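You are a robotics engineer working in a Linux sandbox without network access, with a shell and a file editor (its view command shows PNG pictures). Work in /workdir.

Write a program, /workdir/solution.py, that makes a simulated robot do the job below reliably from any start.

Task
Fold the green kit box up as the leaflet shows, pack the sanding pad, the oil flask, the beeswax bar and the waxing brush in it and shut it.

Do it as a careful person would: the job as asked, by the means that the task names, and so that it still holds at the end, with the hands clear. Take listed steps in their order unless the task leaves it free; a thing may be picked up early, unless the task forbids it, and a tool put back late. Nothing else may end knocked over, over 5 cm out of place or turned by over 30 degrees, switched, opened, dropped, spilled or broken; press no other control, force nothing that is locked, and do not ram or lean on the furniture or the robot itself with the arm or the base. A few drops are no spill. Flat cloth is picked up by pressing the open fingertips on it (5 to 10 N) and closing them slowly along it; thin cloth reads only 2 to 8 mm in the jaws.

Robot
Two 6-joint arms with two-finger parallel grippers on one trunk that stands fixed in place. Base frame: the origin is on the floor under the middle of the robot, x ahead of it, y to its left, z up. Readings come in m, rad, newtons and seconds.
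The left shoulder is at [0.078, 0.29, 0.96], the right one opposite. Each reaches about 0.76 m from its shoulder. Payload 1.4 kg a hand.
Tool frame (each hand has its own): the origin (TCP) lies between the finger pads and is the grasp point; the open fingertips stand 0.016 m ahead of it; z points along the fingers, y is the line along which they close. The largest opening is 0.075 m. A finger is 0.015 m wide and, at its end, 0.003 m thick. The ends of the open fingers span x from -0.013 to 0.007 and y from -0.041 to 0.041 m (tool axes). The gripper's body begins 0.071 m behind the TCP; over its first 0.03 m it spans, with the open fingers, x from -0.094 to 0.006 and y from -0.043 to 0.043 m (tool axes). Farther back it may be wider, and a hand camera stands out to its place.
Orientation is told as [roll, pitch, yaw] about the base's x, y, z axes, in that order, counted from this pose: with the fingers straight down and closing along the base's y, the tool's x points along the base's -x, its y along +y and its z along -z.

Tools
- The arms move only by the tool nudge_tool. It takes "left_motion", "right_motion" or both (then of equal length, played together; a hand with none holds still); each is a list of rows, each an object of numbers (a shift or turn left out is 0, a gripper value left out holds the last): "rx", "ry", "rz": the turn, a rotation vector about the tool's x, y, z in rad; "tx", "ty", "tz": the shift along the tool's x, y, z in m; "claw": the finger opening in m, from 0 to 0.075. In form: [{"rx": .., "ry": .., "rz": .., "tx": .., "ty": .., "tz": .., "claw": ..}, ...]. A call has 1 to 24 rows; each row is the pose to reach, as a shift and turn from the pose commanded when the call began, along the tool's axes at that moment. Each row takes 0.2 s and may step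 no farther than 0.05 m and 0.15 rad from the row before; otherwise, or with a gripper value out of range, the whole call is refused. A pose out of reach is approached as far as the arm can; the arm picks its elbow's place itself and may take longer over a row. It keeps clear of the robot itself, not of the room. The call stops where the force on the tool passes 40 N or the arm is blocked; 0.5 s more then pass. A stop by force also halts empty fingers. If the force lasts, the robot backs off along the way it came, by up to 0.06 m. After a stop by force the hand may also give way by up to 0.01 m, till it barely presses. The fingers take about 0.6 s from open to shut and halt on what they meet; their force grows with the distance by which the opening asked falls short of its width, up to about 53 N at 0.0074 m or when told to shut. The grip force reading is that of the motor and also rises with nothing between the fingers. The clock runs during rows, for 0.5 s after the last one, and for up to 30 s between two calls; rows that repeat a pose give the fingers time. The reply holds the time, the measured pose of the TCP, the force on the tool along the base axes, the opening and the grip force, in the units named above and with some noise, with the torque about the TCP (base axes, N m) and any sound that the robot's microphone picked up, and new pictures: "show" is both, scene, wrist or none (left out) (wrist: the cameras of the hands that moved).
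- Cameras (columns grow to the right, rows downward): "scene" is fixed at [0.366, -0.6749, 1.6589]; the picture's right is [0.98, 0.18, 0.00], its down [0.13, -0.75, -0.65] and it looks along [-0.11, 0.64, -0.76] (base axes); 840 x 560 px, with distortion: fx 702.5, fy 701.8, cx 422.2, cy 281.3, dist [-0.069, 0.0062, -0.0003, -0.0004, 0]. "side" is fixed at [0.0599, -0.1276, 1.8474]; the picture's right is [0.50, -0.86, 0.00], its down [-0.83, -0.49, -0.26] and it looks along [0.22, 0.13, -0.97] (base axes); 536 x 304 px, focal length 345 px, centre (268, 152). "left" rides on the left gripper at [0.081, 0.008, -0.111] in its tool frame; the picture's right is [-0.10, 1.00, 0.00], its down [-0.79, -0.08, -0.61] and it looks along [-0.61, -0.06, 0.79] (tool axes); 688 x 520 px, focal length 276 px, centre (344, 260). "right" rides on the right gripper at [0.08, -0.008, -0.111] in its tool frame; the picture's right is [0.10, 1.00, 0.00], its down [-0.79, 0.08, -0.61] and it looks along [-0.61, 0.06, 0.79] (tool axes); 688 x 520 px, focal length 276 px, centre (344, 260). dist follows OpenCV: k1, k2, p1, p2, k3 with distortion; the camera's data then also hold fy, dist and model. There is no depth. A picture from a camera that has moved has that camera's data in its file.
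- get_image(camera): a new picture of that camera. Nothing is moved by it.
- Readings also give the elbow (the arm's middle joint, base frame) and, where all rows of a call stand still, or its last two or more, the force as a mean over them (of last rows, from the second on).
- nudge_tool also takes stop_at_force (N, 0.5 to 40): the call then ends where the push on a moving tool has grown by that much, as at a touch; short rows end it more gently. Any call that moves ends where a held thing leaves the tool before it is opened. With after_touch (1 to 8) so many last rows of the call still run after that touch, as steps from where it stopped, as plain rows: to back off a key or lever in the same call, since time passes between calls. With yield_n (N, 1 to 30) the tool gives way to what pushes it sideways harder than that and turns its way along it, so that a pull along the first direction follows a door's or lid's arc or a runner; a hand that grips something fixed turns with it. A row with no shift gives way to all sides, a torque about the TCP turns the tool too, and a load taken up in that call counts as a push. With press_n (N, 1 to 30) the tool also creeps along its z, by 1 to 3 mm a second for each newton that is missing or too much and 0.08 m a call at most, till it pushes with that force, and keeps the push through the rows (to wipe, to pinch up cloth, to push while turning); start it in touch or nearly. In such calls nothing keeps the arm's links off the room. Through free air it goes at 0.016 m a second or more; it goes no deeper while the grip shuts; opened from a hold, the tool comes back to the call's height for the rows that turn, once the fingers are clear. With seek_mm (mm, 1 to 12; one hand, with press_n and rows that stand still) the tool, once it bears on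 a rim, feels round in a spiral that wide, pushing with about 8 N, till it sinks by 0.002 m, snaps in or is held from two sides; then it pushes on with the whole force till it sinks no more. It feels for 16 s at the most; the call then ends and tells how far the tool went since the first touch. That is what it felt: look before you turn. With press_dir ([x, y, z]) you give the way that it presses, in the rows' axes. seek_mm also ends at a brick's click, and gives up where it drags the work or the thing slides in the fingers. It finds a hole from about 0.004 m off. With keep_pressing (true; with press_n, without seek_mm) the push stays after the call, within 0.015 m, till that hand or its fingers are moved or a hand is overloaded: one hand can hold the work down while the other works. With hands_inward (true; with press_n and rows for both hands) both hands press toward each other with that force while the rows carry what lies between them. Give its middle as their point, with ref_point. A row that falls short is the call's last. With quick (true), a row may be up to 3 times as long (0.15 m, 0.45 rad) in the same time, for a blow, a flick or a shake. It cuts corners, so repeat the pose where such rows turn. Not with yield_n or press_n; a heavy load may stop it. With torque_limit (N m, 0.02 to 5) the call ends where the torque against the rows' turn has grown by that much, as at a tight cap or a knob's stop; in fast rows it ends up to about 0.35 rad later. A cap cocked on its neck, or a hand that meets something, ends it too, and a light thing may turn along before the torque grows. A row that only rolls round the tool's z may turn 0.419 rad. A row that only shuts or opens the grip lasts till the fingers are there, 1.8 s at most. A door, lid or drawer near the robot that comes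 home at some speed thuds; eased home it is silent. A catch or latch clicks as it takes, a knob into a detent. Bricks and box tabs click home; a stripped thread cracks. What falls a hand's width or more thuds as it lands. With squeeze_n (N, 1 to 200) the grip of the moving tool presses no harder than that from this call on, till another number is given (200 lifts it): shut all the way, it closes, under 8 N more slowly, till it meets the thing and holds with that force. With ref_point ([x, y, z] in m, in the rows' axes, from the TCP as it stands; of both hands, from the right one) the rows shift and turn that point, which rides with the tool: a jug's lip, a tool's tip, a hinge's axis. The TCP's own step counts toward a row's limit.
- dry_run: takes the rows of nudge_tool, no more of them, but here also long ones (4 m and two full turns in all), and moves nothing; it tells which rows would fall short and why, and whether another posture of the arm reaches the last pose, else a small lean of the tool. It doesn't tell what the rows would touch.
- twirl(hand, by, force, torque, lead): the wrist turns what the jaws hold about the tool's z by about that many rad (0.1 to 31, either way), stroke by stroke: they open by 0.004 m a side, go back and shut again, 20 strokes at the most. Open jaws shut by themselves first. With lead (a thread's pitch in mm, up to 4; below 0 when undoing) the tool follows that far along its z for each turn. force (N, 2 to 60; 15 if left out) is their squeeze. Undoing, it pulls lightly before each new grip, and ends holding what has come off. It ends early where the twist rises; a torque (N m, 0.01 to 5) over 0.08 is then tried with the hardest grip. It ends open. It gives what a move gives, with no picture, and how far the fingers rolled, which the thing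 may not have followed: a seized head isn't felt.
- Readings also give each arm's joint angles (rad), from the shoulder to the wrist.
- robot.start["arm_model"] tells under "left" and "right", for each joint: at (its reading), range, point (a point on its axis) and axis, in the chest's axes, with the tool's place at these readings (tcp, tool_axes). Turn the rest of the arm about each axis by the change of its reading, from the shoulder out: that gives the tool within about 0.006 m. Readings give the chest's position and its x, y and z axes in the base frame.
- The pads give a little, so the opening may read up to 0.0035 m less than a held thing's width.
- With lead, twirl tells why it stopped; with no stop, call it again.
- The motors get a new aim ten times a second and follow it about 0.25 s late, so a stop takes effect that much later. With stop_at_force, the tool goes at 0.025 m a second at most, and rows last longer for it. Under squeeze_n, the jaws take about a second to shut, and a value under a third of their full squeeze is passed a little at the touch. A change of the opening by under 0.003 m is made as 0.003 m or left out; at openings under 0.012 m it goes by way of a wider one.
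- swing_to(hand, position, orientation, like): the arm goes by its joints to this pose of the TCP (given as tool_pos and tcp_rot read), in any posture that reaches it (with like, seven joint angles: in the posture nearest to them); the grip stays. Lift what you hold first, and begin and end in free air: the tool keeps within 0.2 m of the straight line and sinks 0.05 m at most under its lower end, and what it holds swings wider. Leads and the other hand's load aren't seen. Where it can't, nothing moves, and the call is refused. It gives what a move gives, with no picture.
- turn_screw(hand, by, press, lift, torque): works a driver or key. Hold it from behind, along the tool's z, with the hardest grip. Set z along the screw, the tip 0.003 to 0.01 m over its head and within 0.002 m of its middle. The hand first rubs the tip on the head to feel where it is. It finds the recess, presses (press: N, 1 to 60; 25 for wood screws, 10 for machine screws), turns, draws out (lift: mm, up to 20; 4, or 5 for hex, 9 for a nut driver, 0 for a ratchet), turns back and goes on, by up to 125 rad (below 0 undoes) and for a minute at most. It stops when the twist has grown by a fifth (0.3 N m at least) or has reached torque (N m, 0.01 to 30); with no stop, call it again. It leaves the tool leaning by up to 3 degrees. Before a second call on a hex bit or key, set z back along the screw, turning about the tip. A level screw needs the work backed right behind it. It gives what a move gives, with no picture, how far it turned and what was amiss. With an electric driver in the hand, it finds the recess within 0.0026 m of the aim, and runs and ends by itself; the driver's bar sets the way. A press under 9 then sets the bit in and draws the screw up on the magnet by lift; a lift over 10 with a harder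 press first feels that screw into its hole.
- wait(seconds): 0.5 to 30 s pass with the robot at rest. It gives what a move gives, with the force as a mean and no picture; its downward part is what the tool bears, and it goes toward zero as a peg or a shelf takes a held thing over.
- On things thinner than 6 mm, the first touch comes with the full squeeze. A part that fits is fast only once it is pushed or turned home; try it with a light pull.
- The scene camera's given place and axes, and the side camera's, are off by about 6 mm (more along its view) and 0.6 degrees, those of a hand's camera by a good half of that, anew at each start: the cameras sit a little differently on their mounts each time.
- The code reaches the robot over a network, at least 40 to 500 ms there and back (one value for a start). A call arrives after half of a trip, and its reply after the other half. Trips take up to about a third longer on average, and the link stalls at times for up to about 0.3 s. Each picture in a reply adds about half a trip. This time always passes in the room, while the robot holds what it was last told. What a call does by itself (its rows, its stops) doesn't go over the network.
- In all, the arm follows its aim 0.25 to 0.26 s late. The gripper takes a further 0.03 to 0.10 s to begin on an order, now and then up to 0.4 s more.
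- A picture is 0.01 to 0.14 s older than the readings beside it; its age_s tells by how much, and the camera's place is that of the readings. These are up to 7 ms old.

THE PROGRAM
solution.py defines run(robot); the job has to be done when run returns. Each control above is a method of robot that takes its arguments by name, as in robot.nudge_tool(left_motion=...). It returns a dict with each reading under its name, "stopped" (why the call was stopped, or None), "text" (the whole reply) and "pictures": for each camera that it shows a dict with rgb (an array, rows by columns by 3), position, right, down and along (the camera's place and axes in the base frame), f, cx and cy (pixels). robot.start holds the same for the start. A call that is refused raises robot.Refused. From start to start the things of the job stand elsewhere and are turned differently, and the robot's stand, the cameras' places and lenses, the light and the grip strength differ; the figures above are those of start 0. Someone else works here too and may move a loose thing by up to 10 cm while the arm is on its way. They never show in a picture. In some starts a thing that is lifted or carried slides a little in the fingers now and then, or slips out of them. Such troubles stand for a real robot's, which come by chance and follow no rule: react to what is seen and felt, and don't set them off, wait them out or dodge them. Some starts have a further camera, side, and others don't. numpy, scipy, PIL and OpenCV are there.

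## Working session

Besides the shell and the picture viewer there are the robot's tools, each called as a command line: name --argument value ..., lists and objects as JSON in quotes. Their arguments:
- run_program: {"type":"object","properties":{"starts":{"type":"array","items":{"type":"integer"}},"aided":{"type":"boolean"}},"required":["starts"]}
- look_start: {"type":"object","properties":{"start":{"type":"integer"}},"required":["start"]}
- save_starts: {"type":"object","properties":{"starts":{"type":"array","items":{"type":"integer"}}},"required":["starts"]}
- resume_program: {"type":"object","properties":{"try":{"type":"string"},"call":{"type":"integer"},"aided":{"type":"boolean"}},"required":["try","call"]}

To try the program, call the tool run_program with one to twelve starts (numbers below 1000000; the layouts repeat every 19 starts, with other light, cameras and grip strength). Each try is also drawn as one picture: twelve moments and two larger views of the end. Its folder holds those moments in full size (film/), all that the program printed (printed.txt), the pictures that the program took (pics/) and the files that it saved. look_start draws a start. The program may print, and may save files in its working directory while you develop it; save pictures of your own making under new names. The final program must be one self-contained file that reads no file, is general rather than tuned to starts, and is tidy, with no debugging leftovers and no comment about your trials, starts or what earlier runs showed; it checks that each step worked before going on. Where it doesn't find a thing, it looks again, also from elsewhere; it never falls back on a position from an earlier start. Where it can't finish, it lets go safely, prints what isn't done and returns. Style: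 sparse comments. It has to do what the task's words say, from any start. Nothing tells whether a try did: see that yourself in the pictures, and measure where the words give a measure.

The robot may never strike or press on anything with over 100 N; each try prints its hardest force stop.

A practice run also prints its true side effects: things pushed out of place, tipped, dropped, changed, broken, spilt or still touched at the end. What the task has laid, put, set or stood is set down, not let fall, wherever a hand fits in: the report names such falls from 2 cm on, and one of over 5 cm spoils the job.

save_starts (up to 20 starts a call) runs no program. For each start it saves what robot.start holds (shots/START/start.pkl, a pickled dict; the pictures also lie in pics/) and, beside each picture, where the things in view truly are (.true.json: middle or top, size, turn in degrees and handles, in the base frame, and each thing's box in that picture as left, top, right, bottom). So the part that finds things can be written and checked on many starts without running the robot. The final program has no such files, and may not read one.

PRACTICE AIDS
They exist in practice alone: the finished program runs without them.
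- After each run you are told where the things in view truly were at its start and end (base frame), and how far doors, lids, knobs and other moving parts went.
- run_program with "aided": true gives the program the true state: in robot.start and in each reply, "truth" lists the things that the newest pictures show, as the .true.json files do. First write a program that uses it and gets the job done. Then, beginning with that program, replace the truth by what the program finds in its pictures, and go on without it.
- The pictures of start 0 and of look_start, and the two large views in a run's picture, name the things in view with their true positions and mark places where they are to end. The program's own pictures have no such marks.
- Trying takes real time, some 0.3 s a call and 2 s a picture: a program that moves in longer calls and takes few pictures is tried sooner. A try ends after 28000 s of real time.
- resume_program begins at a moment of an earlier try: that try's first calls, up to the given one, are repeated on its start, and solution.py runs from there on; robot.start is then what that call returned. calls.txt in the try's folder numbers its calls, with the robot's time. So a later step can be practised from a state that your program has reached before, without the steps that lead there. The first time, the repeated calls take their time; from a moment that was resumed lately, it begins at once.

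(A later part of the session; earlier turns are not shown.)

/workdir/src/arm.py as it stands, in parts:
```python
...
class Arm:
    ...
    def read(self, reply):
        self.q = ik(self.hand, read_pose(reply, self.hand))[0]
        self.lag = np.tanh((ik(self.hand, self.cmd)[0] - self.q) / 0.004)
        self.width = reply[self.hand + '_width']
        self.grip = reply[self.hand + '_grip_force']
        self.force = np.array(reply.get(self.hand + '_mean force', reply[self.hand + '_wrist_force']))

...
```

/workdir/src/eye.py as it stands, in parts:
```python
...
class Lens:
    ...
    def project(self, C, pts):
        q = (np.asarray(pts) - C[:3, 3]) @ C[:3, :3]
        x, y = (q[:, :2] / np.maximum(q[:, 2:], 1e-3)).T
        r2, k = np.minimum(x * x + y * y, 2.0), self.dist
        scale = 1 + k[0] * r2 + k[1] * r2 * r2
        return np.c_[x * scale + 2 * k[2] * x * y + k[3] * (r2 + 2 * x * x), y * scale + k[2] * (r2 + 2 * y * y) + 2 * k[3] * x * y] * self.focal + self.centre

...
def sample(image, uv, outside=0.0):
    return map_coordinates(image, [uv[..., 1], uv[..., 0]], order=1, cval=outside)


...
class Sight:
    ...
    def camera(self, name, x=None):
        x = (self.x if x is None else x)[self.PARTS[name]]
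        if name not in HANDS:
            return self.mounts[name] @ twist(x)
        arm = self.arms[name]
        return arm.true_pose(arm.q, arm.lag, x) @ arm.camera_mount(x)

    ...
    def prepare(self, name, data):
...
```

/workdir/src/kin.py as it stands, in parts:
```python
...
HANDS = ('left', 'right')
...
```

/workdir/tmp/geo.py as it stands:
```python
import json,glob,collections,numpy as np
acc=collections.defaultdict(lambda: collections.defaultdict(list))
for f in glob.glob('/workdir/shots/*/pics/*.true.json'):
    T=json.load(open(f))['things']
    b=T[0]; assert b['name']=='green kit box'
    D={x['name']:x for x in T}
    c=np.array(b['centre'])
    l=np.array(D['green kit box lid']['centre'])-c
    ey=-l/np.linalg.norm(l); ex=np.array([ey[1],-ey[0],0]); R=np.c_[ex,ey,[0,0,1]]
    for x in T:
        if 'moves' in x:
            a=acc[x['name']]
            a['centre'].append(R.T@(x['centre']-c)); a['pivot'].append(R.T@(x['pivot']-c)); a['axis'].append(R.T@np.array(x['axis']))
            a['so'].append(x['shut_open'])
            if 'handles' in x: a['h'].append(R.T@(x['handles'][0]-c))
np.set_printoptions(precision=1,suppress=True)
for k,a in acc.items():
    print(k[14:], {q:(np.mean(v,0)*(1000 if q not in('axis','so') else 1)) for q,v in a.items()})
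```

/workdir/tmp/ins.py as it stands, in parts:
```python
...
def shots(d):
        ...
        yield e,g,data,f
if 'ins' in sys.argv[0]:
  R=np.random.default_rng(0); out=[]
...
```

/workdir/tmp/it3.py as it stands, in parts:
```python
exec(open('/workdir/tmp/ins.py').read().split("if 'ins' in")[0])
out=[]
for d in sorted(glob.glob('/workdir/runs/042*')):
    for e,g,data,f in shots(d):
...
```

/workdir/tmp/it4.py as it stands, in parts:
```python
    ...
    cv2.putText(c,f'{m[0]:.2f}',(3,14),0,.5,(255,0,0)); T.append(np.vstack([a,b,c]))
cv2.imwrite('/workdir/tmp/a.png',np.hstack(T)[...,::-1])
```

```bash
cd /workdir; export OMP_NUM_THREADS=1 OPENBLAS_NUM_THREADS=1; cat > tmp/lf.py <<'E'
exec(open('/workdir/tmp/ins.py').read().split("if 'ins' in")[0])
T=[]
for d in sorted(glob.glob('/workdir/runs/042*')):
    acc=0; w=1e-3; c=0.0025
    S=[x for x in shots(d) if x[0]['call']<27]; g=S[-1][1]; L=g.leaflet
    grid=np.stack(np.meshgrid(np.arange(0.2,-0.06,-c),np.arange(0.36,-0.36,-c),[0],indexing='ij'),-1)[:,:,0]+L[:3,3]
    for e,h,data,f in S:
        if e['cam'] not in HANDS: continue
        h.sight.x[:]=g.sight.x; P=h.sight.prepare(e['cam'],data); C=h.sight.camera(e['cam']); uv=P.project(C,grid.reshape(-1,3)).reshape(*grid.shape[:2],2)
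        k=sample(P.clear,uv)*(((grid-C[:3,3])@C[:3,2])>0.05)*(grid[...,1]<L[1,3])**(e['cam']=='right')*(grid[...,1]>=L[1,3])**(e['cam']=='left')/np.linalg.norm(grid-C[:3,3],axis=2)**8
        acc=acc+np.stack([sample(P.rgb[...,i],uv) for i in range(3)],-1)*k[...,None]; w=w+k
    im=np.uint8(acc/w[...,None]).copy()
    for y in (0.21,-0.21): cv2.circle(im,(int((0.36-y)/c),int(0.2/c)),3,(255,0,0))
    cv2.putText(im,d.split('t')[-1],(4,20),0,0.7,(255,0,0),2); T.append(im)
im=np.vstack([np.hstack(T[i:i+4]) for i in (0,4)])
P=[cv2.resize(cv2.imread(f)[...,::-1],(384,290)) for f in ('/workdir/shots/10/pics/'+x for x in sorted(os.listdir('/workdir/shots/10/pics')) if x.endswith('png'))][:3]
cv2.imwrite('/workdir/tmp/a.png',np.vstack([im,np.hstack(P)[:,:im.shape[1]]])[...,::-1])
E
python3 tmp/lf.py; grep -v "^   " tmp/cov_10.txt | tail -24 | head -5 | cut -c1-150
```

```text
r carry beeswax bar (0, -12, 0) [-41. -31.] (0, 0) cost 0.9
  grip 35 0
r carry waxing brush (180, -12, -10) [41. 23.] (180, 13) cost 2.8
  grip 35 0
SETBACK no way to carry the sanding pad
```

View /workdir/tmp/a.png

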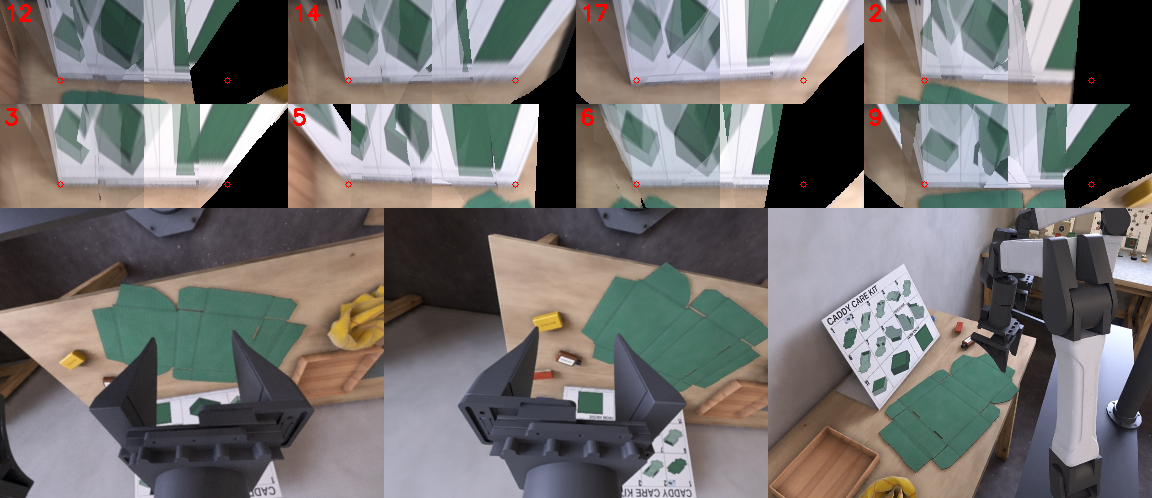

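```bash
cd /workdir; ls; wc -l src/*; cat mk.sh; cat res.sh
```

```text
__pycache__
lg.sh
mk.sh
old
pics
res.sh
runs
sheet.py
shots
sim.py
solution.py
src
start0
sum.sh
tmp
tr.sh
   132 src/arm.py
    78 src/box.py
     2 src/caldata.py
   129 src/dev.py
   340 src/eye.py
   389 src/fold.py
    58 src/geo.py
   102 src/items.py
   113 src/job.py
   103 src/kin.py
    13 src/p1.py
     1 src/p2.py
   187 src/pack.py
   101 src/place.py
   333 src/rig.py
    77 src/shut.py
   155 src/survey.py
  2313 total
#!/bin/bash
cd /workdir; for f in kin arm box geo eye items rig survey fold place $(ls src | grep -E '^(pack|shut|job)\.py' | sed 's/.py//' | awk '{a[$0]=1} END{split("pack shut job",o); for(i=1;i<4;i++) if(a[o[i]]) print o[i]}') dev "$@"; do cat src/$f.py; done > solution.py; python3 -m py_compile solution.py
#!/bin/bash
# res.sh RUN MARK files... : build with a saved state
f=$(ls /workdir/runs/$1*/ck_$2_*.txt); echo $f; shift 2
cd /workdir; ./mk.sh "$@"; echo "STATE = '$(cat $f)'" >> solution.py
```

```bash
cd /workdir; cat src/kin.py src/arm.py src/box.py
```

```text
import re
from contextlib import suppress
from functools import cache
from itertools import product

import numpy as np
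import cv2
from scipy.ndimage import map_coordinates
from scipy.spatial import ConvexHull
from scipy.spatial.distance import cdist
from scipy.spatial.transform import Rotation as Rot

HANDS = ('left', 'right')
EX, EY, EZ = np.eye(3)
DOWN = np.diag([-1.0, 1.0, -1.0])
rad, deg = np.radians, np.degrees


def unit(v):
    v = np.asarray(v, float)
    return v / np.linalg.norm(v)


def expm(w):
    return cv2.Rodrigues(np.asarray(w, float))[0]


def logm(R):
    return Rot.from_matrix(R).as_rotvec()


def frame(R=np.eye(3), p=(0, 0, 0)):
    T = np.eye(4)
    T[:3, :3], T[:3, 3] = R, p
    return T


def inv(T):
    return frame(T[:3, :3].T, -T[:3, :3].T @ T[:3, 3])


def apply(T, pts):
    return np.asarray(pts, float) @ T[:3, :3].T + T[:3, 3]


def wrap(a):
    return (a + np.pi) % (2 * np.pi) - np.pi


# ---------------------------------------------------------------- arm kinematics
# joints: base yaw, shoulder, elbow, wrist pitch, wrist yaw, roll
UPPER, FORE, FORE_BEND, WRIST = 0.264, 0.2523, 0.2417, 0.074
TOOL_OFFSET = np.array([0.044, 0.0, 0.1667])
Q_LOW = np.array([-2.55, -1.53, 0.27, -1.535, -1.535, -2.059])
Q_HIGH = np.array([2.55, 2.05, 3.05, 1.535, 1.535, 2.059])
BASES = {'left': np.array([0.06, 0.3, 0.96]), 'right': np.array([0.06, -0.3, 0.96])}


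def chain(hand, q):
    """The tool's pose, and a point and the axis of each joint."""
    R = expm(EZ * q[0])
    side = R[:, 1]
    pts = [BASES[hand], BASES[hand] + 0.02 * R[:, 0]]
    pts.append(pts[1] + UPPER * (R @ [np.sin(q[1]), 0, np.cos(q[1])]))
    a = q[1] + q[2] - FORE_BEND
    pts.append(pts[2] + FORE * (R @ [np.sin(a), 0, np.cos(a)]))
    R = R @ expm(EY * (q[1] + q[2] + q[3]))
    pts += 2 * [pts[3] + WRIST * R[:, 2]]
    axes = [EZ, side, side, side, R[:, 0]]
    R = R @ expm(EX * q[4]) @ expm(EZ * q[5])
    axes.append(R[:, 2])
    return frame(R, pts[4] + R @ TOOL_OFFSET), np.array(pts), np.array(axes)


def fk(hand, q):
    return chain(hand, q)[0]


def ik(hand, T):
    """Joint angles of a tool pose, and the length by which the arm falls short (below 0: to spare)."""
    R = T[:3, :3]
    w = T[:3, 3] - R @ TOOL_OFFSET - BASES[hand]
    yaw = np.arctan2(w[1], w[0])
    L = expm(-EZ * yaw) @ R
    pitch = np.arctan2(L[0, 2], L[2, 2]) % (2 * np.pi)
    swing = -np.arcsin(np.clip(L[1, 2], -1, 1))
    roll = np.arctan2(L[1, 0], L[1, 1])
    r = np.hypot(w[0], w[1]) - 0.02 - WRIST * np.sin(pitch)
    h = w[2] - WRIST * np.cos(pitch)
    d = np.hypot(r, h)
    bend = np.arccos(np.clip((d * d - UPPER ** 2 - FORE ** 2) / (2 * UPPER * FORE), -1, 1))
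    shoulder = np.arctan2(r, h) - np.arctan2(FORE * np.sin(bend), UPPER + FORE * np.cos(bend))
    elbow = bend + FORE_BEND
    return np.array([yaw, shoulder, elbow, pitch - shoulder - elbow, swing, roll]), d - UPPER - FORE


def jacobian(hand, q):
    T, pts, axes = chain(hand, q)
    return np.vstack([np.cross(axes, T[:3, 3] - pts).T, axes.T])


def read_pose(reply, hand):
    return frame(Rot.from_euler('xyz', reply[hand + '_tcp_rot']).as_matrix() @ DOWN, reply[hand + '_tool_pos'])


# ---------------------------------------------------------------- true arm pose from the readings
FRICTION = np.array([4.5, 12.0, 10.0, 7.5, 7.5, 7.0]) / 1000
STIFFNESS = np.array([75.0, 75.0, 80.0, 14.0, 12.0, 10.0])
BACKLASH = np.array([3.4, 0.7, 0.3, 0.3, 0.8, 0.7]) / 1000
# joint offsets, sag per N m, base turn and shift, camera turn and shift
PRIOR_MEAN = np.r_[np.zeros(6), 0.001, 0.001, 0.01, 0.01, np.zeros(12)]
PRIOR_SD = np.r_[[0.015] * 3, [0.045] * 3, 0.001, 0.0015, 0.005, 0.008, [0.006] * 3, [0.003] * 3, [0.005] * 3, [0.003] * 3]
TIP_Z = 0.016


def gravity_torques(hand, q):
    T, pts, axes = chain(hand, q)
    mass = np.array([1.47, 0.98, 0.47, 0.4, 0.9])
    at = np.array([(pts[1] + pts[2]) / 2, (pts[2] + pts[3]) / 2, pts[3], pts[4], apply(T, [-0.044, 0, -0.11])])
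    out = []
    for j in range(1, 5):
        lever = mass[j - 1:] @ (at[j - 1:] - pts[j])
        out.append(9.81 * (lever[0] * axes[j][1] - lever[1] * axes[j][0]))
    return np.array(out)


class Arm:
    def __init__(self, hand, start):
        self.hand = hand
        self.x = PRIOR_MEAN.copy()
        self.mount = inv(read_pose(start, hand)) @ cam_pose(start['pictures'][hand])
        self.resync(start)
        self.read(start)

    def resync(self, reply):
        self.cmd = read_pose(reply, self.hand)
        self.aim = self.spring = ik(self.hand, self.cmd)[0]
        self.way, self.bias, self.fade, self.strain = np.zeros((4, 6))

    def read(self, reply):
        self.q = ik(self.hand, read_pose(reply, self.hand))[0]
        self.lag = np.tanh((ik(self.hand, self.cmd)[0] - self.q) / 0.004)
        self.width = reply[self.hand + '_width']
        self.grip = reply[self.hand + '_grip_force']
        self.force = np.array(reply.get(self.hand + '_mean force', reply[self.hand + '_wrist_force']))

    def true_pose(self, q, lag, x=None, load=None):
        x = self.x if x is None else x
        load = gravity_torques(self.hand, q) if load is None else load
        return frame(expm(x[10:13]), x[13:16]) @ fk(self.hand, q + x[:6] + np.r_[0, x[6:10] * load, 0] - BACKLASH * lag)

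    def camera_mount(self, x=None):
        x = self.x if x is None else x
        return self.mount @ frame(expm(x[16:19]), x[19:22])

    @property
    def pose(self):
        return self.true_pose(self.q, self.lag)

    @property
    def goal(self):
        return self.true_pose(self.aim, np.zeros(6))

    def joints_for(self, T):
        x = self.x
        q, short = ik(self.hand, inv(frame(expm(x[10:13]), x[13:16])) @ T)
        return q - x[:6] - np.r_[0, x[6:10] * gravity_torques(self.hand, q), 0], short

    def command(self, step):
        """The pose to command so that the soft joints come to the step's pose, or push from there with its force."""
        q, short = self.joints_for(step.T)
        if short > 0.02 or (q < Q_LOW - 0.15).any() or (q > Q_HIGH + 0.15).any():
            raise Setback(f'a pose is out of the {self.hand} arm\'s reach')
        self.bias = np.where(np.abs(self.bias) > np.abs(self.fade), self.bias - self.fade, 0)
        offsets = self.bias + self.yielding(q, step.push, step.point)
        offsets = offsets / max(1.0, self.overload(q, offsets))
        spring, self.strain = q + offsets, offsets * STIFFNESS
        self.way = np.clip(self.way + (spring - self.spring) / 0.004, -1, 1)
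        self.aim, self.spring = q, spring
        return fk(self.hand, np.clip(spring + (FRICTION + BACKLASH) * self.way, Q_LOW, Q_HIGH))

    def overload(self, q, offsets):
        """Above 1, the arm would lag its aim so far that it counts as blocked."""
        lag = jacobian(self.hand, q) @ offsets
        return max(np.abs(offsets).max() / 0.166, np.linalg.norm(lag[:3]) / 0.112, np.linalg.norm(lag[3:]) / 0.31)

    def yielding(self, q, force, point):
        return self.levers(q, point) @ force / STIFFNESS

    def levers(self, q, point=(0, 0, TIP_Z)):
        T, pts, axes = chain(self.hand, q)
        return np.cross(axes, apply(T, point) - pts)

    def load(self, offsets):
        """The force at the fingertips that goes with these deflections of the joints."""
        return np.linalg.lstsq(self.levers(self.q) / (FRICTION * STIFFNESS)[:, None], offsets / FRICTION, rcond=None)[0]

    def make_up(self, gain, limit):
        """Aims farther by what the joints fall short; False once that takes the limit's force."""
        self.bias = self.bias + gain * (self.aim - self.q + BACKLASH * self.lag)
        share = np.linalg.norm(self.load(self.bias)) / limit
        self.bias /= max(1.0, share)
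        return share < 1

    def rows(self, targets):
        out = []
        for T, claw in targets:
            D = inv(self.cmd) @ T
            out.append(dict(zip(('tx', 'ty', 'tz', 'rx', 'ry', 'rz'), map(float, np.r_[D[:3, 3], logm(D[:3, :3])]))))
            if claw is not None:
                out[-1]['claw'] = float(np.clip(claw, 0, OPEN))
        self.cmd = targets[-1][0]
        return out


def between(A, B, t):
    return frame(A[:3, :3] @ expm(logm(A[:3, :3].T @ B[:3, :3]) * t), A[:3, 3] + (B[:3, 3] - A[:3, 3]) * t)


def line(A, B, step=0.03, turn=0.12):
    n = int(max(np.linalg.norm(B[:3, 3] - A[:3, 3]) / step, np.linalg.norm(logm(A[:3, :3].T @ B[:3, :3])) / turn)) + 1
    return [between(A, B, (i + 1) / n) for i in range(n)]


def tool(z, x=None, y=None):
    """Tool axes with z along z and with x or y as near as can be to the given way."""
    z = unit(z)
    x = np.cross(y, z) if x is None else np.asarray(x, float)
    x = unit(x - z * (x @ z))
    return np.c_[x, np.cross(z, x), z]


def at_point(R, point, own=(0, 0, TIP_Z)):
    """The tool pose with axes R that puts the hand's own point at the given point."""
    return frame(R, np.asarray(point, float) - R @ np.asarray(own, float))


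# ---------------------------------------------------------------- the box
# Flat, in mm: the base's middle is the origin, the front wall lies toward +y and the lid toward -y.
TABLE = 0.74
CARD = 0.003


def panel_table():
    """For each panel: its parent, a point of its crease, the way it runs from there, and its outline."""
    def rect(x0, x1, y0, y1):
        return [(x0, y0), (x1, y0), (x1, y1), (x0, y1)]
    wing = [(87.1, -134), (96, -136), (105.5, -142.3), (114.5, -152.8), (123.3, -166.5), (131.8, -183), (131.8, -242.4), (87.1, -259.5)]
    ear = [(95, 70.8), (142.6, 70.8), (142.6, 112), (132.7, 131), (95, 131)]
    table = {
        'base': (None, (0, 0), (1, 0), rect(-91.5, 91.5, -74.1, 74.1)),
        'front wall': ('base', (0, 74.1), (0, 1), rect(-92.8, 92.8, 74.1, 127)),
        'wall top': ('front wall', (0, 127), (0, 1), rect(-88.8, 88.8, 127, 134)),
        'inner wall': ('wall top', (0, 134), (0, 1), [(-88.6, 134), (88.6, 134), (85.3, 186), (-85.3, 186)]),
        'back wall': ('base', (0, -74.1), (0, -1), rect(-91.8, 91.8, -127.1, -74.1)),
        'lid': ('back wall', (0, -127.1), (0, -1), rect(-87.3, 87.3, -264.9, -127.1)),
        'flap': ('lid', (0, -264.9), (0, -1), [(-82, -264.9), (82, -264.9), (71.5, -309.4), (-71.5, -309.4)])}
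    for s, name in ((1, 'left'), (-1, 'right')):
        table[name + ' side'] = ('base', (91.5 * s, 0), (s, 0), rect(91.5 * s, 144.6 * s, -72.2, 72.2))
        table[name + ' wing'] = ('lid', (87.1 * s, -212), (s, 0), [(x * s, y) for x, y in wing])
        for t, end in ((1, 'front'), (-1, 'back')):
            table[f'{name} {end} ear'] = (name + ' side', (118.8 * s, 70.8 * t), (0, t), [(x * s, y * t) for x, y in ear])
    return table


class Panel:
    """Its own frame lies in the crease, x running out along the card and z out of its inner face."""

    def __init__(self, parent, pivot, out, outline):
        self.parent = parent
        self.flat = frame(np.c_[[*out, 0], [-out[1], out[0], 0], EZ], np.r_[pivot, 1.5] / 1000)
        self.outline = apply(inv(self.flat), np.c_[outline, np.full(len(outline), 1.5)] / 1000)
        self.low, self.high = self.outline.min(0) - EZ * CARD / 2, self.outline.max(0) + EZ * CARD / 2
        self.length, self.width = self.high[0], self.high[1] - self.low[1]


PANELS = {name: Panel(*entry) for name, entry in panel_table().items()}
LINKS = {name: inv(PANELS[p.parent].flat) @ p.flat if p.parent else p.flat for name, p in PANELS.items()}


def bend(angle):
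    c, s = np.cos(rad(angle)), np.sin(rad(angle))
    return frame([[c, 0, -s], [0, 1, 0], [s, 0, c]])


def kept_angle(angle):
    """What a crease keeps of a fold."""
    return max(0.0, 0.56 * (angle - 12), 0.65 * angle - 14.4)


class Box:
    def __init__(self, pose, angles=None):
        self.pose, self.angles = pose, dict(angles or dict.fromkeys(PANELS, 0.0))
        self.frames = {}
        for name, panel in PANELS.items():
            self.frames[name] = self.frames.get(panel.parent, pose) @ LINKS[name] @ bend(self.angles[name])

    def folded(self, angles):
        return Box(self.pose, {**self.angles, **angles})

    def moved(self, pose):
        return Box(pose, self.angles)

    def crease(self, name):
        return self.frames[PANELS[name].parent] @ LINKS[name]

    def gaps(self, spheres, names=PANELS):
        out = np.full(len(spheres), 1.0)
        for name in names:
            F, panel = self.frames[name], PANELS[name]
            p = (spheres[:, :3] - F[:3, 3]) @ F[:3, :3]
            out = np.minimum(out, np.linalg.norm(p - np.clip(p, panel.low, panel.high), axis=1))
        return out - spheres[:, 3]
```

```bash
cd /workdir; cat src/geo.py src/rig.py
```

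```text
# ---------------------------------------------------------------- shapes of the hands
OPEN = 0.075
# a finger from its tip back, in mm: z, the x of its sloping back, its thickness; its front is at x = 7
PROFILE = np.array([(16, -3, 1.5), (-13, -25, 6), (-36, -48, 14), (-55, -92, 21), (-71, -92, 21)])


def finger_at(z):
    return [np.interp(-z, -PROFILE[:, 0], PROFILE[:, i]) for i in (1, 2)]


def finger_spheres():
    out = []
    for z in (15, 9, 2, -6, -15, -25, -37, -50, -64):
        back, thick = finger_at(z)
        out += [(x, thick / 2, z, thick / 2) for x in np.linspace(back + thick / 4, 7 - thick / 2, int((7 - back) / max(thick, 9)) + 2)]
    return np.array(out) / 1000


def finger_edges():
    out = []
    for z in np.arange(16, -56, -1.5):
        back, thick = finger_at(z)
        out += [(x, y, z) for x in (7, back) for y in (0, thick)]
    return np.array(out) / 1000


FINGER, EDGES = finger_spheres(), finger_edges()
BODY = np.array([(x, y, -86, 19) for x in (-80, -56, -32, -8) for y in (-29, 0, 29)] + [(-44, 0, z, 32) for z in (-115, -140, -165, -190)]
                + [(x, 0, -123, 9) for x in (0, 15, 30, 45, 60)] + [(86, 0, -120, 24)]) / 1000
# how far each sphere of an arm lies behind the fingertips
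SETBACK = np.r_[np.tile(TIP_Z - FINGER[:, 2], 2), TIP_Z - BODY[:, 2], np.full(14, 0.3)]


def arm_spheres(hand, T, width, q):
    own = np.vstack([(FINGER + [0, width / 2, 0, 0]) * [1, s, 1, 1] for s in (1, -1)] + [BODY])
    _, pts, axes = chain(hand, q)
    links = [np.r_[pts[4] + 0.06 * s * axes[4], 0.04] for s in (1, -1)] + [np.r_[pts[3], 0.05]]
    links += [np.r_[a + (b - a) * t, 0.045] for a, b, n in ((pts[3], pts[2], 6), (pts[2], pts[1], 5)) for t in np.arange(1, n + 1) / n]
    return np.vstack([np.c_[apply(T, own[:, :3]), own[:, 3]], links])


def gaps_between(A, B):
    return (cdist(A[:, :3], B[:, :3]) - B[:, 3]).min(1) - A[:, 3]


def gaps_to_block(spheres, F, low, high):
    p = (spheres[:, :3] - F[:3, 3]) @ F[:3, :3]
    return np.linalg.norm(p - np.clip(p, low, high), axis=1) - spheres[:, 3]


def turn(axis, degrees):
    return expm(np.asarray(axis, float) * rad(degrees))


def shifted(T, by):
    return frame(T[:3, :3], T[:3, 3] + by)


# ---------------------------------------------------------------- moving
HOPELESS = 60


class Trouble(Exception):
    pass


class Setback(Trouble):
    pass


class Step:
    """A pose of the hand, with its opening, the force that it pushes with, and the box as it then stands.

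    Where the work can give way in one direction only, that is its normal, and load is the force expected along it.
    The fingers may touch the work for the exempt length from their tips.
    """

    def __init__(self, T, claw=None, push=np.zeros(3), point=(0, 0, TIP_Z), box=None, normal=None, load=0.0, exempt=0.05):
        self.T, self.claw, self.push, self.point, self.box = T, claw, push, point, box
        self.normal, self.load, self.exempt = normal, load, exempt


def tip_of(T):
    return apply(T, (0, 0, TIP_Z))


def stand_gap(spheres):
    return gaps_to_block(spheres[:-5], np.eye(4), (-0.3, -0.5, 0), (0.15, 0.5, 0.89)).min() - 0.026


def other(hand):
    return HANDS[hand == 'left']


class Rig:
    def __init__(self, robot):
        self.robot, self.reply = robot, robot.start
        self.arms = {hand: Arm(hand, robot.start) for hand in HANDS}
        self.sight = Sight(self.arms, robot.start['pictures'])
        self.leaflet = frame(p=(2, 0, 0))
        self.span = self.carrying = self.wanted = None
        self.items = {}
        self.sounds = []
        self.holder = self.holding = self.held = None
        self.worker, self.tries = 'right', 0
        self.dice = np.random.default_rng(0)

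    def note(self, reply):
        self.reply = reply
        for arm in self.arms.values():
            arm.read(reply)
        self.sounds += [word for word in ('click', 'thud') if word in reply['text']]

    @property
    def box(self):
        return self.sight.box

    def pictures(self, *cameras):
        out = []
        for name in cameras:
            if name in HANDS or name in self.sight.mounts:
                data = self.robot.get_image(camera=name)['pictures'][name]
                if name in HANDS:
                    self.arms[name].q = ik(name, cam_pose(data) @ inv(self.arms[name].mount))[0]
                out.append(self.sight.prepare(name, data))
                if self.carrying:
                    out[-1].hide(self.sight.camera(name), np.c_[apply(self.arms[self.carrying[0]].pose, self.carrying[1]), np.full(len(self.carrying[1]), 0.022)], 0)
                if name in HANDS and name != self.holder:
                    self.sight.drift(name)
                    self.sight.see_fingers(out[-1])
        return out

    def look(self, *cameras):
        """Brings the estimate up to date; False if the box isn't seen where it should be."""
        return max(self.sight.fit(picture) for picture in self.pictures(*cameras)) > 0.6

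    def send(self, paths, rest=0, **options):
        """Plays the steps of one or both hands."""
        count = max(map(len, paths.values())) + rest
        rows, first = [], {hand: self.arms[hand].cmd for hand in paths}
        last = first
        for i in range(count):
            steps = {hand: path[min(i, len(path) - 1)] for hand, path in paths.items()}
            goal = {hand: self.arms[hand].command(step) for hand, step in steps.items()}
            parts = max(len(line(last[hand], goal[hand], 0.048, 0.145)) for hand in paths)
            rows += [{hand: (between(last[hand], goal[hand], (j + 1) / parts), steps[hand].claw) for hand in paths} for j in range(parts)]
            last = goal
        for k in range(0, len(rows), 24):
            motions = {hand + '_motion': self.arms[hand].rows([row[hand] for row in rows[k:k + 24]]) for hand in paths}
            try:
                reply = self.robot.nudge_tool(**motions, **options)
            except self.robot.Refused as why:
                for arm in self.arms.values():
                    arm.resync(self.reply)
                raise Setback(why)
            self.note(reply)
            if reply['stopped']:
                for arm in self.arms.values():
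                    arm.resync(reply)
                if 'left the tool' in reply['stopped'] and not self.carrying:
                    return self.send({**({self.holder: [self.holding]} if self.holder else {}), **{hand: path[-1:] for hand, path in paths.items()}}, 1, **options)
                self.holder = None
                raise Setback(reply['stopped'])
            short = re.search(r'(\w+) hand out of reach.*?row (\d+).*?short by ([\d.]+) m and ([\d.]+) rad', reply['text'])
            if short:
                end = k + int(short[2]) - 1
                for hand in paths:
                    A, B = rows[end - 1][hand][0] if end else first[hand], rows[end][hand][0]
                    whole = np.linalg.norm(B[:3, 3] - A[:3, 3]) + 0.2 * np.linalg.norm(logm(A[:3, :3].T @ B[:3, :3]))
                    self.arms[hand].cmd = between(B, A, min(1.0, (float(short[3]) + 0.2 * float(short[4])) / (whole + 1e-9)) * (hand == short[1]))
                raise Setback(f'the {short[1]} hand fell short of a pose')
        for hand in paths:
            if np.linalg.norm(tip_of(self.arms[hand].pose) - tip_of(self.arms[hand].goal)) > 0.04:
                raise Setback(f'the {hand} hand did not go where it was told')

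    def reset(self, hand):
        """Gives the arm's aim anew, as a pose in the room."""
        position, turned = self.reply[hand + '_tool_pos'], self.reply[hand + '_tcp_rot']
        try:
            reply = self.robot.swing_to(hand=hand, position=list(position), orientation=list(turned), like=list(self.reply[hand + '_joint angles']))
        except self.robot.Refused:
            return
        for name in HANDS if reply['stopped'] else [hand]:
            self.arms[name].resync(reply if reply['stopped'] else self.reply)
        self.note(reply)

    def withdraw(self, hand, by=0.04, claw=None):
        """Draws the hand up and back."""
        T = self.arms[hand].goal
        way = unit(EZ - T[:3, 2])
        self.send({hand: [Step(self.raised(hand, shifted(T, d * way), 0), claw) for d in np.arange(1, 4) * by / 3]})

    def rise(self, hand):
        """Lets go and lifts the hand straight up."""
        arm, self.carrying = self.arms[hand], None
        with suppress(Setback):
            self.send({hand: [Step(arm.goal, max(0.03, arm.width + 0.012))]}, rest=2, squeeze_n=200)
            self.ease(hand, [Step(self.raised(hand, arm.goal, height)) for height in (0.02, 0.04, 0.06, 0.08)], rows=2)
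        self.reset(hand)

    def clear(self):
        """Takes both hands away from the work, whatever they were at."""
        order = sorted(HANDS, key=lambda hand: hand == self.holder)
        self.holder, self.carrying, self.wanted, self.sight.tipped = None, None, None, False
        for hand in order:
            arm = self.arms[hand]
            arm.bias, arm.fade, arm.aim = np.zeros(6), np.zeros(6), arm.q
            with suppress(Setback):
                self.send({hand: [Step(arm.goal, arm.width + 0.012 if arm.width > 0.002 else None)]}, rest=2, squeeze_n=200)
                self.withdraw(hand, 0.06)
        for hand in order:
            for _ in range(3):
                with suppress(Setback):
                    self.reset(hand)
                    self.travel(hand, home_pose(hand))
                    break

    def move(self, hand, T, claw=None, step=0.03, **options):
        self.send({hand: [Step(P, claw) for P in line(self.arms[hand].goal, T, step)]}, **options)

    def follow(self, hand, steps, limit=14.0, gain=0.7, patience=0):
        """Goes step by step against a load, making up for what the soft joints fall short. With patience, a step that lags is repeated harder."""
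        arm = self.arms[hand]
        free, extra = arm.bias, 0.0
        for step in steps:
            aim = apply(step.T, step.point)
            way = unit(aim - apply(arm.goal, step.point) + 1e-9) if step.normal is None else step.normal
            for left in range(patience, -1, -1):
                if step.normal is not None:
                    force = np.clip(0.7 * step.load + extra, 0, limit)
                    arm.bias = free + arm.yielding(arm.q, force * way, step.point)
                self.send({hand: [step]})
                self.trace(hand, step)
                behind, give = (aim - apply(arm.pose, step.point)) @ way, arm.yielding(arm.q, way, step.point)
                more = gain * behind / (give ** 2 @ STIFFNESS)
                again = left and behind > 0.004
                boost = max(0.0, 0.8 - more) if again else 0.0
                if step.normal is None:
                    arm.bias = arm.bias + boost * give
                    again = arm.make_up(gain, limit) and again
                else:
                    extra, again = force - 0.7 * step.load + more + boost, again and force < limit
                if not again:
                    break

    def trace(self, hand, step):
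        pass

    def ease(self, hand, steps, rows=5):
        """Goes through the steps while giving up what follow has made up."""
        arm = self.arms[hand]
        arm.fade = arm.bias / rows
        self.send({hand: steps}, rest=max(0, rows - len(steps)))
        arm.bias, arm.fade = np.zeros(6), np.zeros(6)

    # ------------------------------------------------------------ choosing how to hold the hand
    def spheres(self, hand):
        """Where the arm is, and where it is told to be."""
        arm = self.arms[hand]
        return arm_spheres(hand, arm.pose, arm.width, arm.q), arm_spheres(hand, arm.cmd, arm.width, ik(hand, arm.cmd)[0])

    def step_spheres(self, hand, step, q):
        arm = self.arms[hand]
        width = arm.width if step.claw is None else step.claw
        real, force = arm_spheres(hand, step.T, width, q), step.push + (0 if step.normal is None else step.load * step.normal)
        if not force.any():
            return real, real, 0.0
        offsets = arm.yielding(q, force, step.point)
        overload = arm.overload(q, offsets)
        aim = q + offsets / max(1.0, overload)
        beyond = np.maximum(np.maximum(Q_LOW - aim, aim - Q_HIGH), 0).max()
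        return real, arm_spheres(hand, fk(hand, aim), width, aim), (max(0, overload - 0.8) / 0.25) ** 2 + (beyond / 0.05) ** 2

    def swept(self, hand, steps):
        real, told, _ = zip(*(self.step_spheres(hand, step, self.arms[hand].joints_for(step.T)[0]) for step in steps))
        return np.vstack(real), np.vstack(told)

    def reach_cost(self, hand, T):
        q, short = self.arms[hand].joints_for(T)
        over = np.maximum(np.maximum(Q_LOW - q, q - Q_HIGH) + rad(12), 0) / rad(6)
        return (over ** 4).sum() + (max(0, short + 0.04) / 0.018) ** 4, q

    def room_cost(self, hand, step, q, rival, free=False):
        """How near the arm comes to the furniture, the work, the other arm and its own strength; free: the fingertips count too."""
        S, told, strain = self.step_spheres(hand, step, q)
        box = step.box or self.box
        want = np.clip(0.2 * SETBACK - 0.006, 0.015 if free else -1, 0.025)
        near = (SETBACK > step.exempt) | free
        gaps = {'table': (S[:, 2] - S[:, 3] - TABLE - want)[near],
                'leaflet': gaps_to_block(S, self.leaflet, (0, -0.26, 0), (0.05, 0.26, 0.31)) - np.maximum(want, 0.004),
                'stand': 2 * min(stand_gap(S), stand_gap(told) - 0.004),
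                'box': (box.gaps(S) - want * 0.7)[near],
                'items': self.item_gaps(S) - np.maximum(want * 0.7, 0.002)}
        if rival:
            gaps['arm'] = min(gaps_between(S, rival[0]).min() - 0.016, gaps_between(told, rival[1]).min() - 0.026)
        if free and self.carrying and self.carrying[0] == hand:
            load = np.c_[apply(step.T, self.carrying[1]), np.full(len(self.carrying[1]), 0.015)]
            gaps['load'] = np.minimum(box.gaps(load), self.item_gaps(load))
        self.tight = {name: np.min(gap) for name, gap in gaps.items()}
        return strain + sum((max(0, -gap) / 0.006) ** 3 for gap in self.tight.values())

    def item_gaps(self, spheres):
        return np.min([np.ones(len(spheres))] + [gaps_to_block(spheres, F, ITEMS[name].low, ITEMS[name].high)
                                                 for name, F in self.items.items() if name != self.wanted], 0)

    def cost(self, hand, steps, rival, ceiling=np.inf, free=False):
        reach = [self.reach_cost(hand, step.T) for step in steps]
        worst = max(c for c, _ in reach) + sum(np.abs(a[1] - b[1]).max() > 2.5 for a, b in zip(reach, reach[1:])) * 100
        room = 0.0
        for step, (_, q) in zip(steps, reach):
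            if worst + room >= ceiling:
                break
            room = max(room, self.room_cost(hand, step, q, rival, free))
        return worst + room

    def choose(self, hand, options, steps_of, rival=None, ceiling=HOPELESS, free=False):
        """Of (dislike, option) pairs, the option whose steps are best in reach and clear, and its cost."""
        best, pick = ceiling, None
        for dislike, option in sorted(options, key=lambda pair: pair[0]):
            if dislike >= best:
                break
            cost = dislike + self.cost(hand, steps_of(option), rival, best - dislike, free)
            if cost < best:
                best, pick = cost, option
        return pick, best

    # ------------------------------------------------------------ through free air
    def joint_path(self, hand, poses):
        arm = self.arms[hand]
        qs = [arm.joints_for(T)[0] for T in poses]
        out = []
        for a, b in zip(qs, qs[1:]):
            count = int(np.abs(b - a).max() / 0.11) + 1
            out += [arm.true_pose(a + (b - a) * (i + 1) / count, np.zeros(6)) for i in range(count)]
        return out

    def raised(self, hand, T, height):
        """The pose lifted till the fingertips are that high over the table, drawn in as far as the reach needs."""
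        T = shifted(T, EZ * max(0, TABLE + height - apply(T, (0, 0, TIP_Z))[2]))
        inward = unit((BASES[hand] - T[:3, 3]) * [1, 1, 0])
        for _ in range(12):
            q, short = self.arms[hand].joints_for(T)
            if short < -0.01:
                break
            T = shifted(T, 0.01 * inward)
        return self.arms[hand].true_pose(np.clip(q, Q_LOW + 0.04, Q_HIGH - 0.04), np.zeros(6))

    def route(self, hand, T, claw):
        """The clearest of some ways to the pose: out from where the hand is, over, and in."""
        arm, rival = self.arms[hand], self.spheres(other(hand))
        here, best = arm.goal, (np.inf, None)
        ways = [(height * 8 + 0.7 * by_home + 6 * (out + into), height, by_home, out, into)
                for height, by_home, out, into in product((0.08, 0.12, 0.17, 0.23, 0.28), (0, 1, 2), (0, 0.05), (0, 0.05))]
        for dislike, height, by_home, out, into in sorted(ways):
            if dislike >= best[0] or best[0] < 3:
                break
            start, end = here @ frame(p=-out * EZ), T @ frame(p=-into * EZ)
            top, over = self.raised(hand, start, height), self.raised(hand, end, height)
            via = [self.raised(hand, home_pose(hand), height)] * (by_home == 2) + [self.raised(hand, between(top, over, 0.5) @ frame(p=-0.1 * EZ), height)] * (by_home == 1)
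            leaving = self.joint_path(hand, [here] + line(here, start, 0.025) + line(start, top, 0.025))
            coming = self.joint_path(hand, [top] + via + line(over, end, 0.025) + line(end, T, 0.025))
            steps = [Step(P) for P in leaving] + [Step(P, claw) for P in coming]
            cost = dislike
            for step in steps:
                free = min(np.linalg.norm(tip_of(step.T) - tip_of(P)) for P in (here, T)) > 0.045
                cost = max(cost, dislike + self.room_cost(hand, step, arm.joints_for(step.T)[0], rival, free) * (1 if free else 0.3))
                if cost >= best[0]:
                    break
            else:
                best = cost, steps
        return best

    def travel(self, hand, T, claw=None):
        self.travel_cost, steps = self.route(hand, T, claw)
        self.send({hand: thinned(self.arms[hand].goal, steps) + [Step(T, claw)]})


def thinned(T, steps):
    """The steps without those that lie close to the one before."""
    out = []
    for step in steps:
        if len(line(T, step.T, 0.015, 0.06)) > 1:
            out.append(step)
            T = step.T
    return out


def home_pose(hand):
    return frame(DOWN, (0.32, 0.41 if hand == 'left' else -0.38, TABLE + 0.19))
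```

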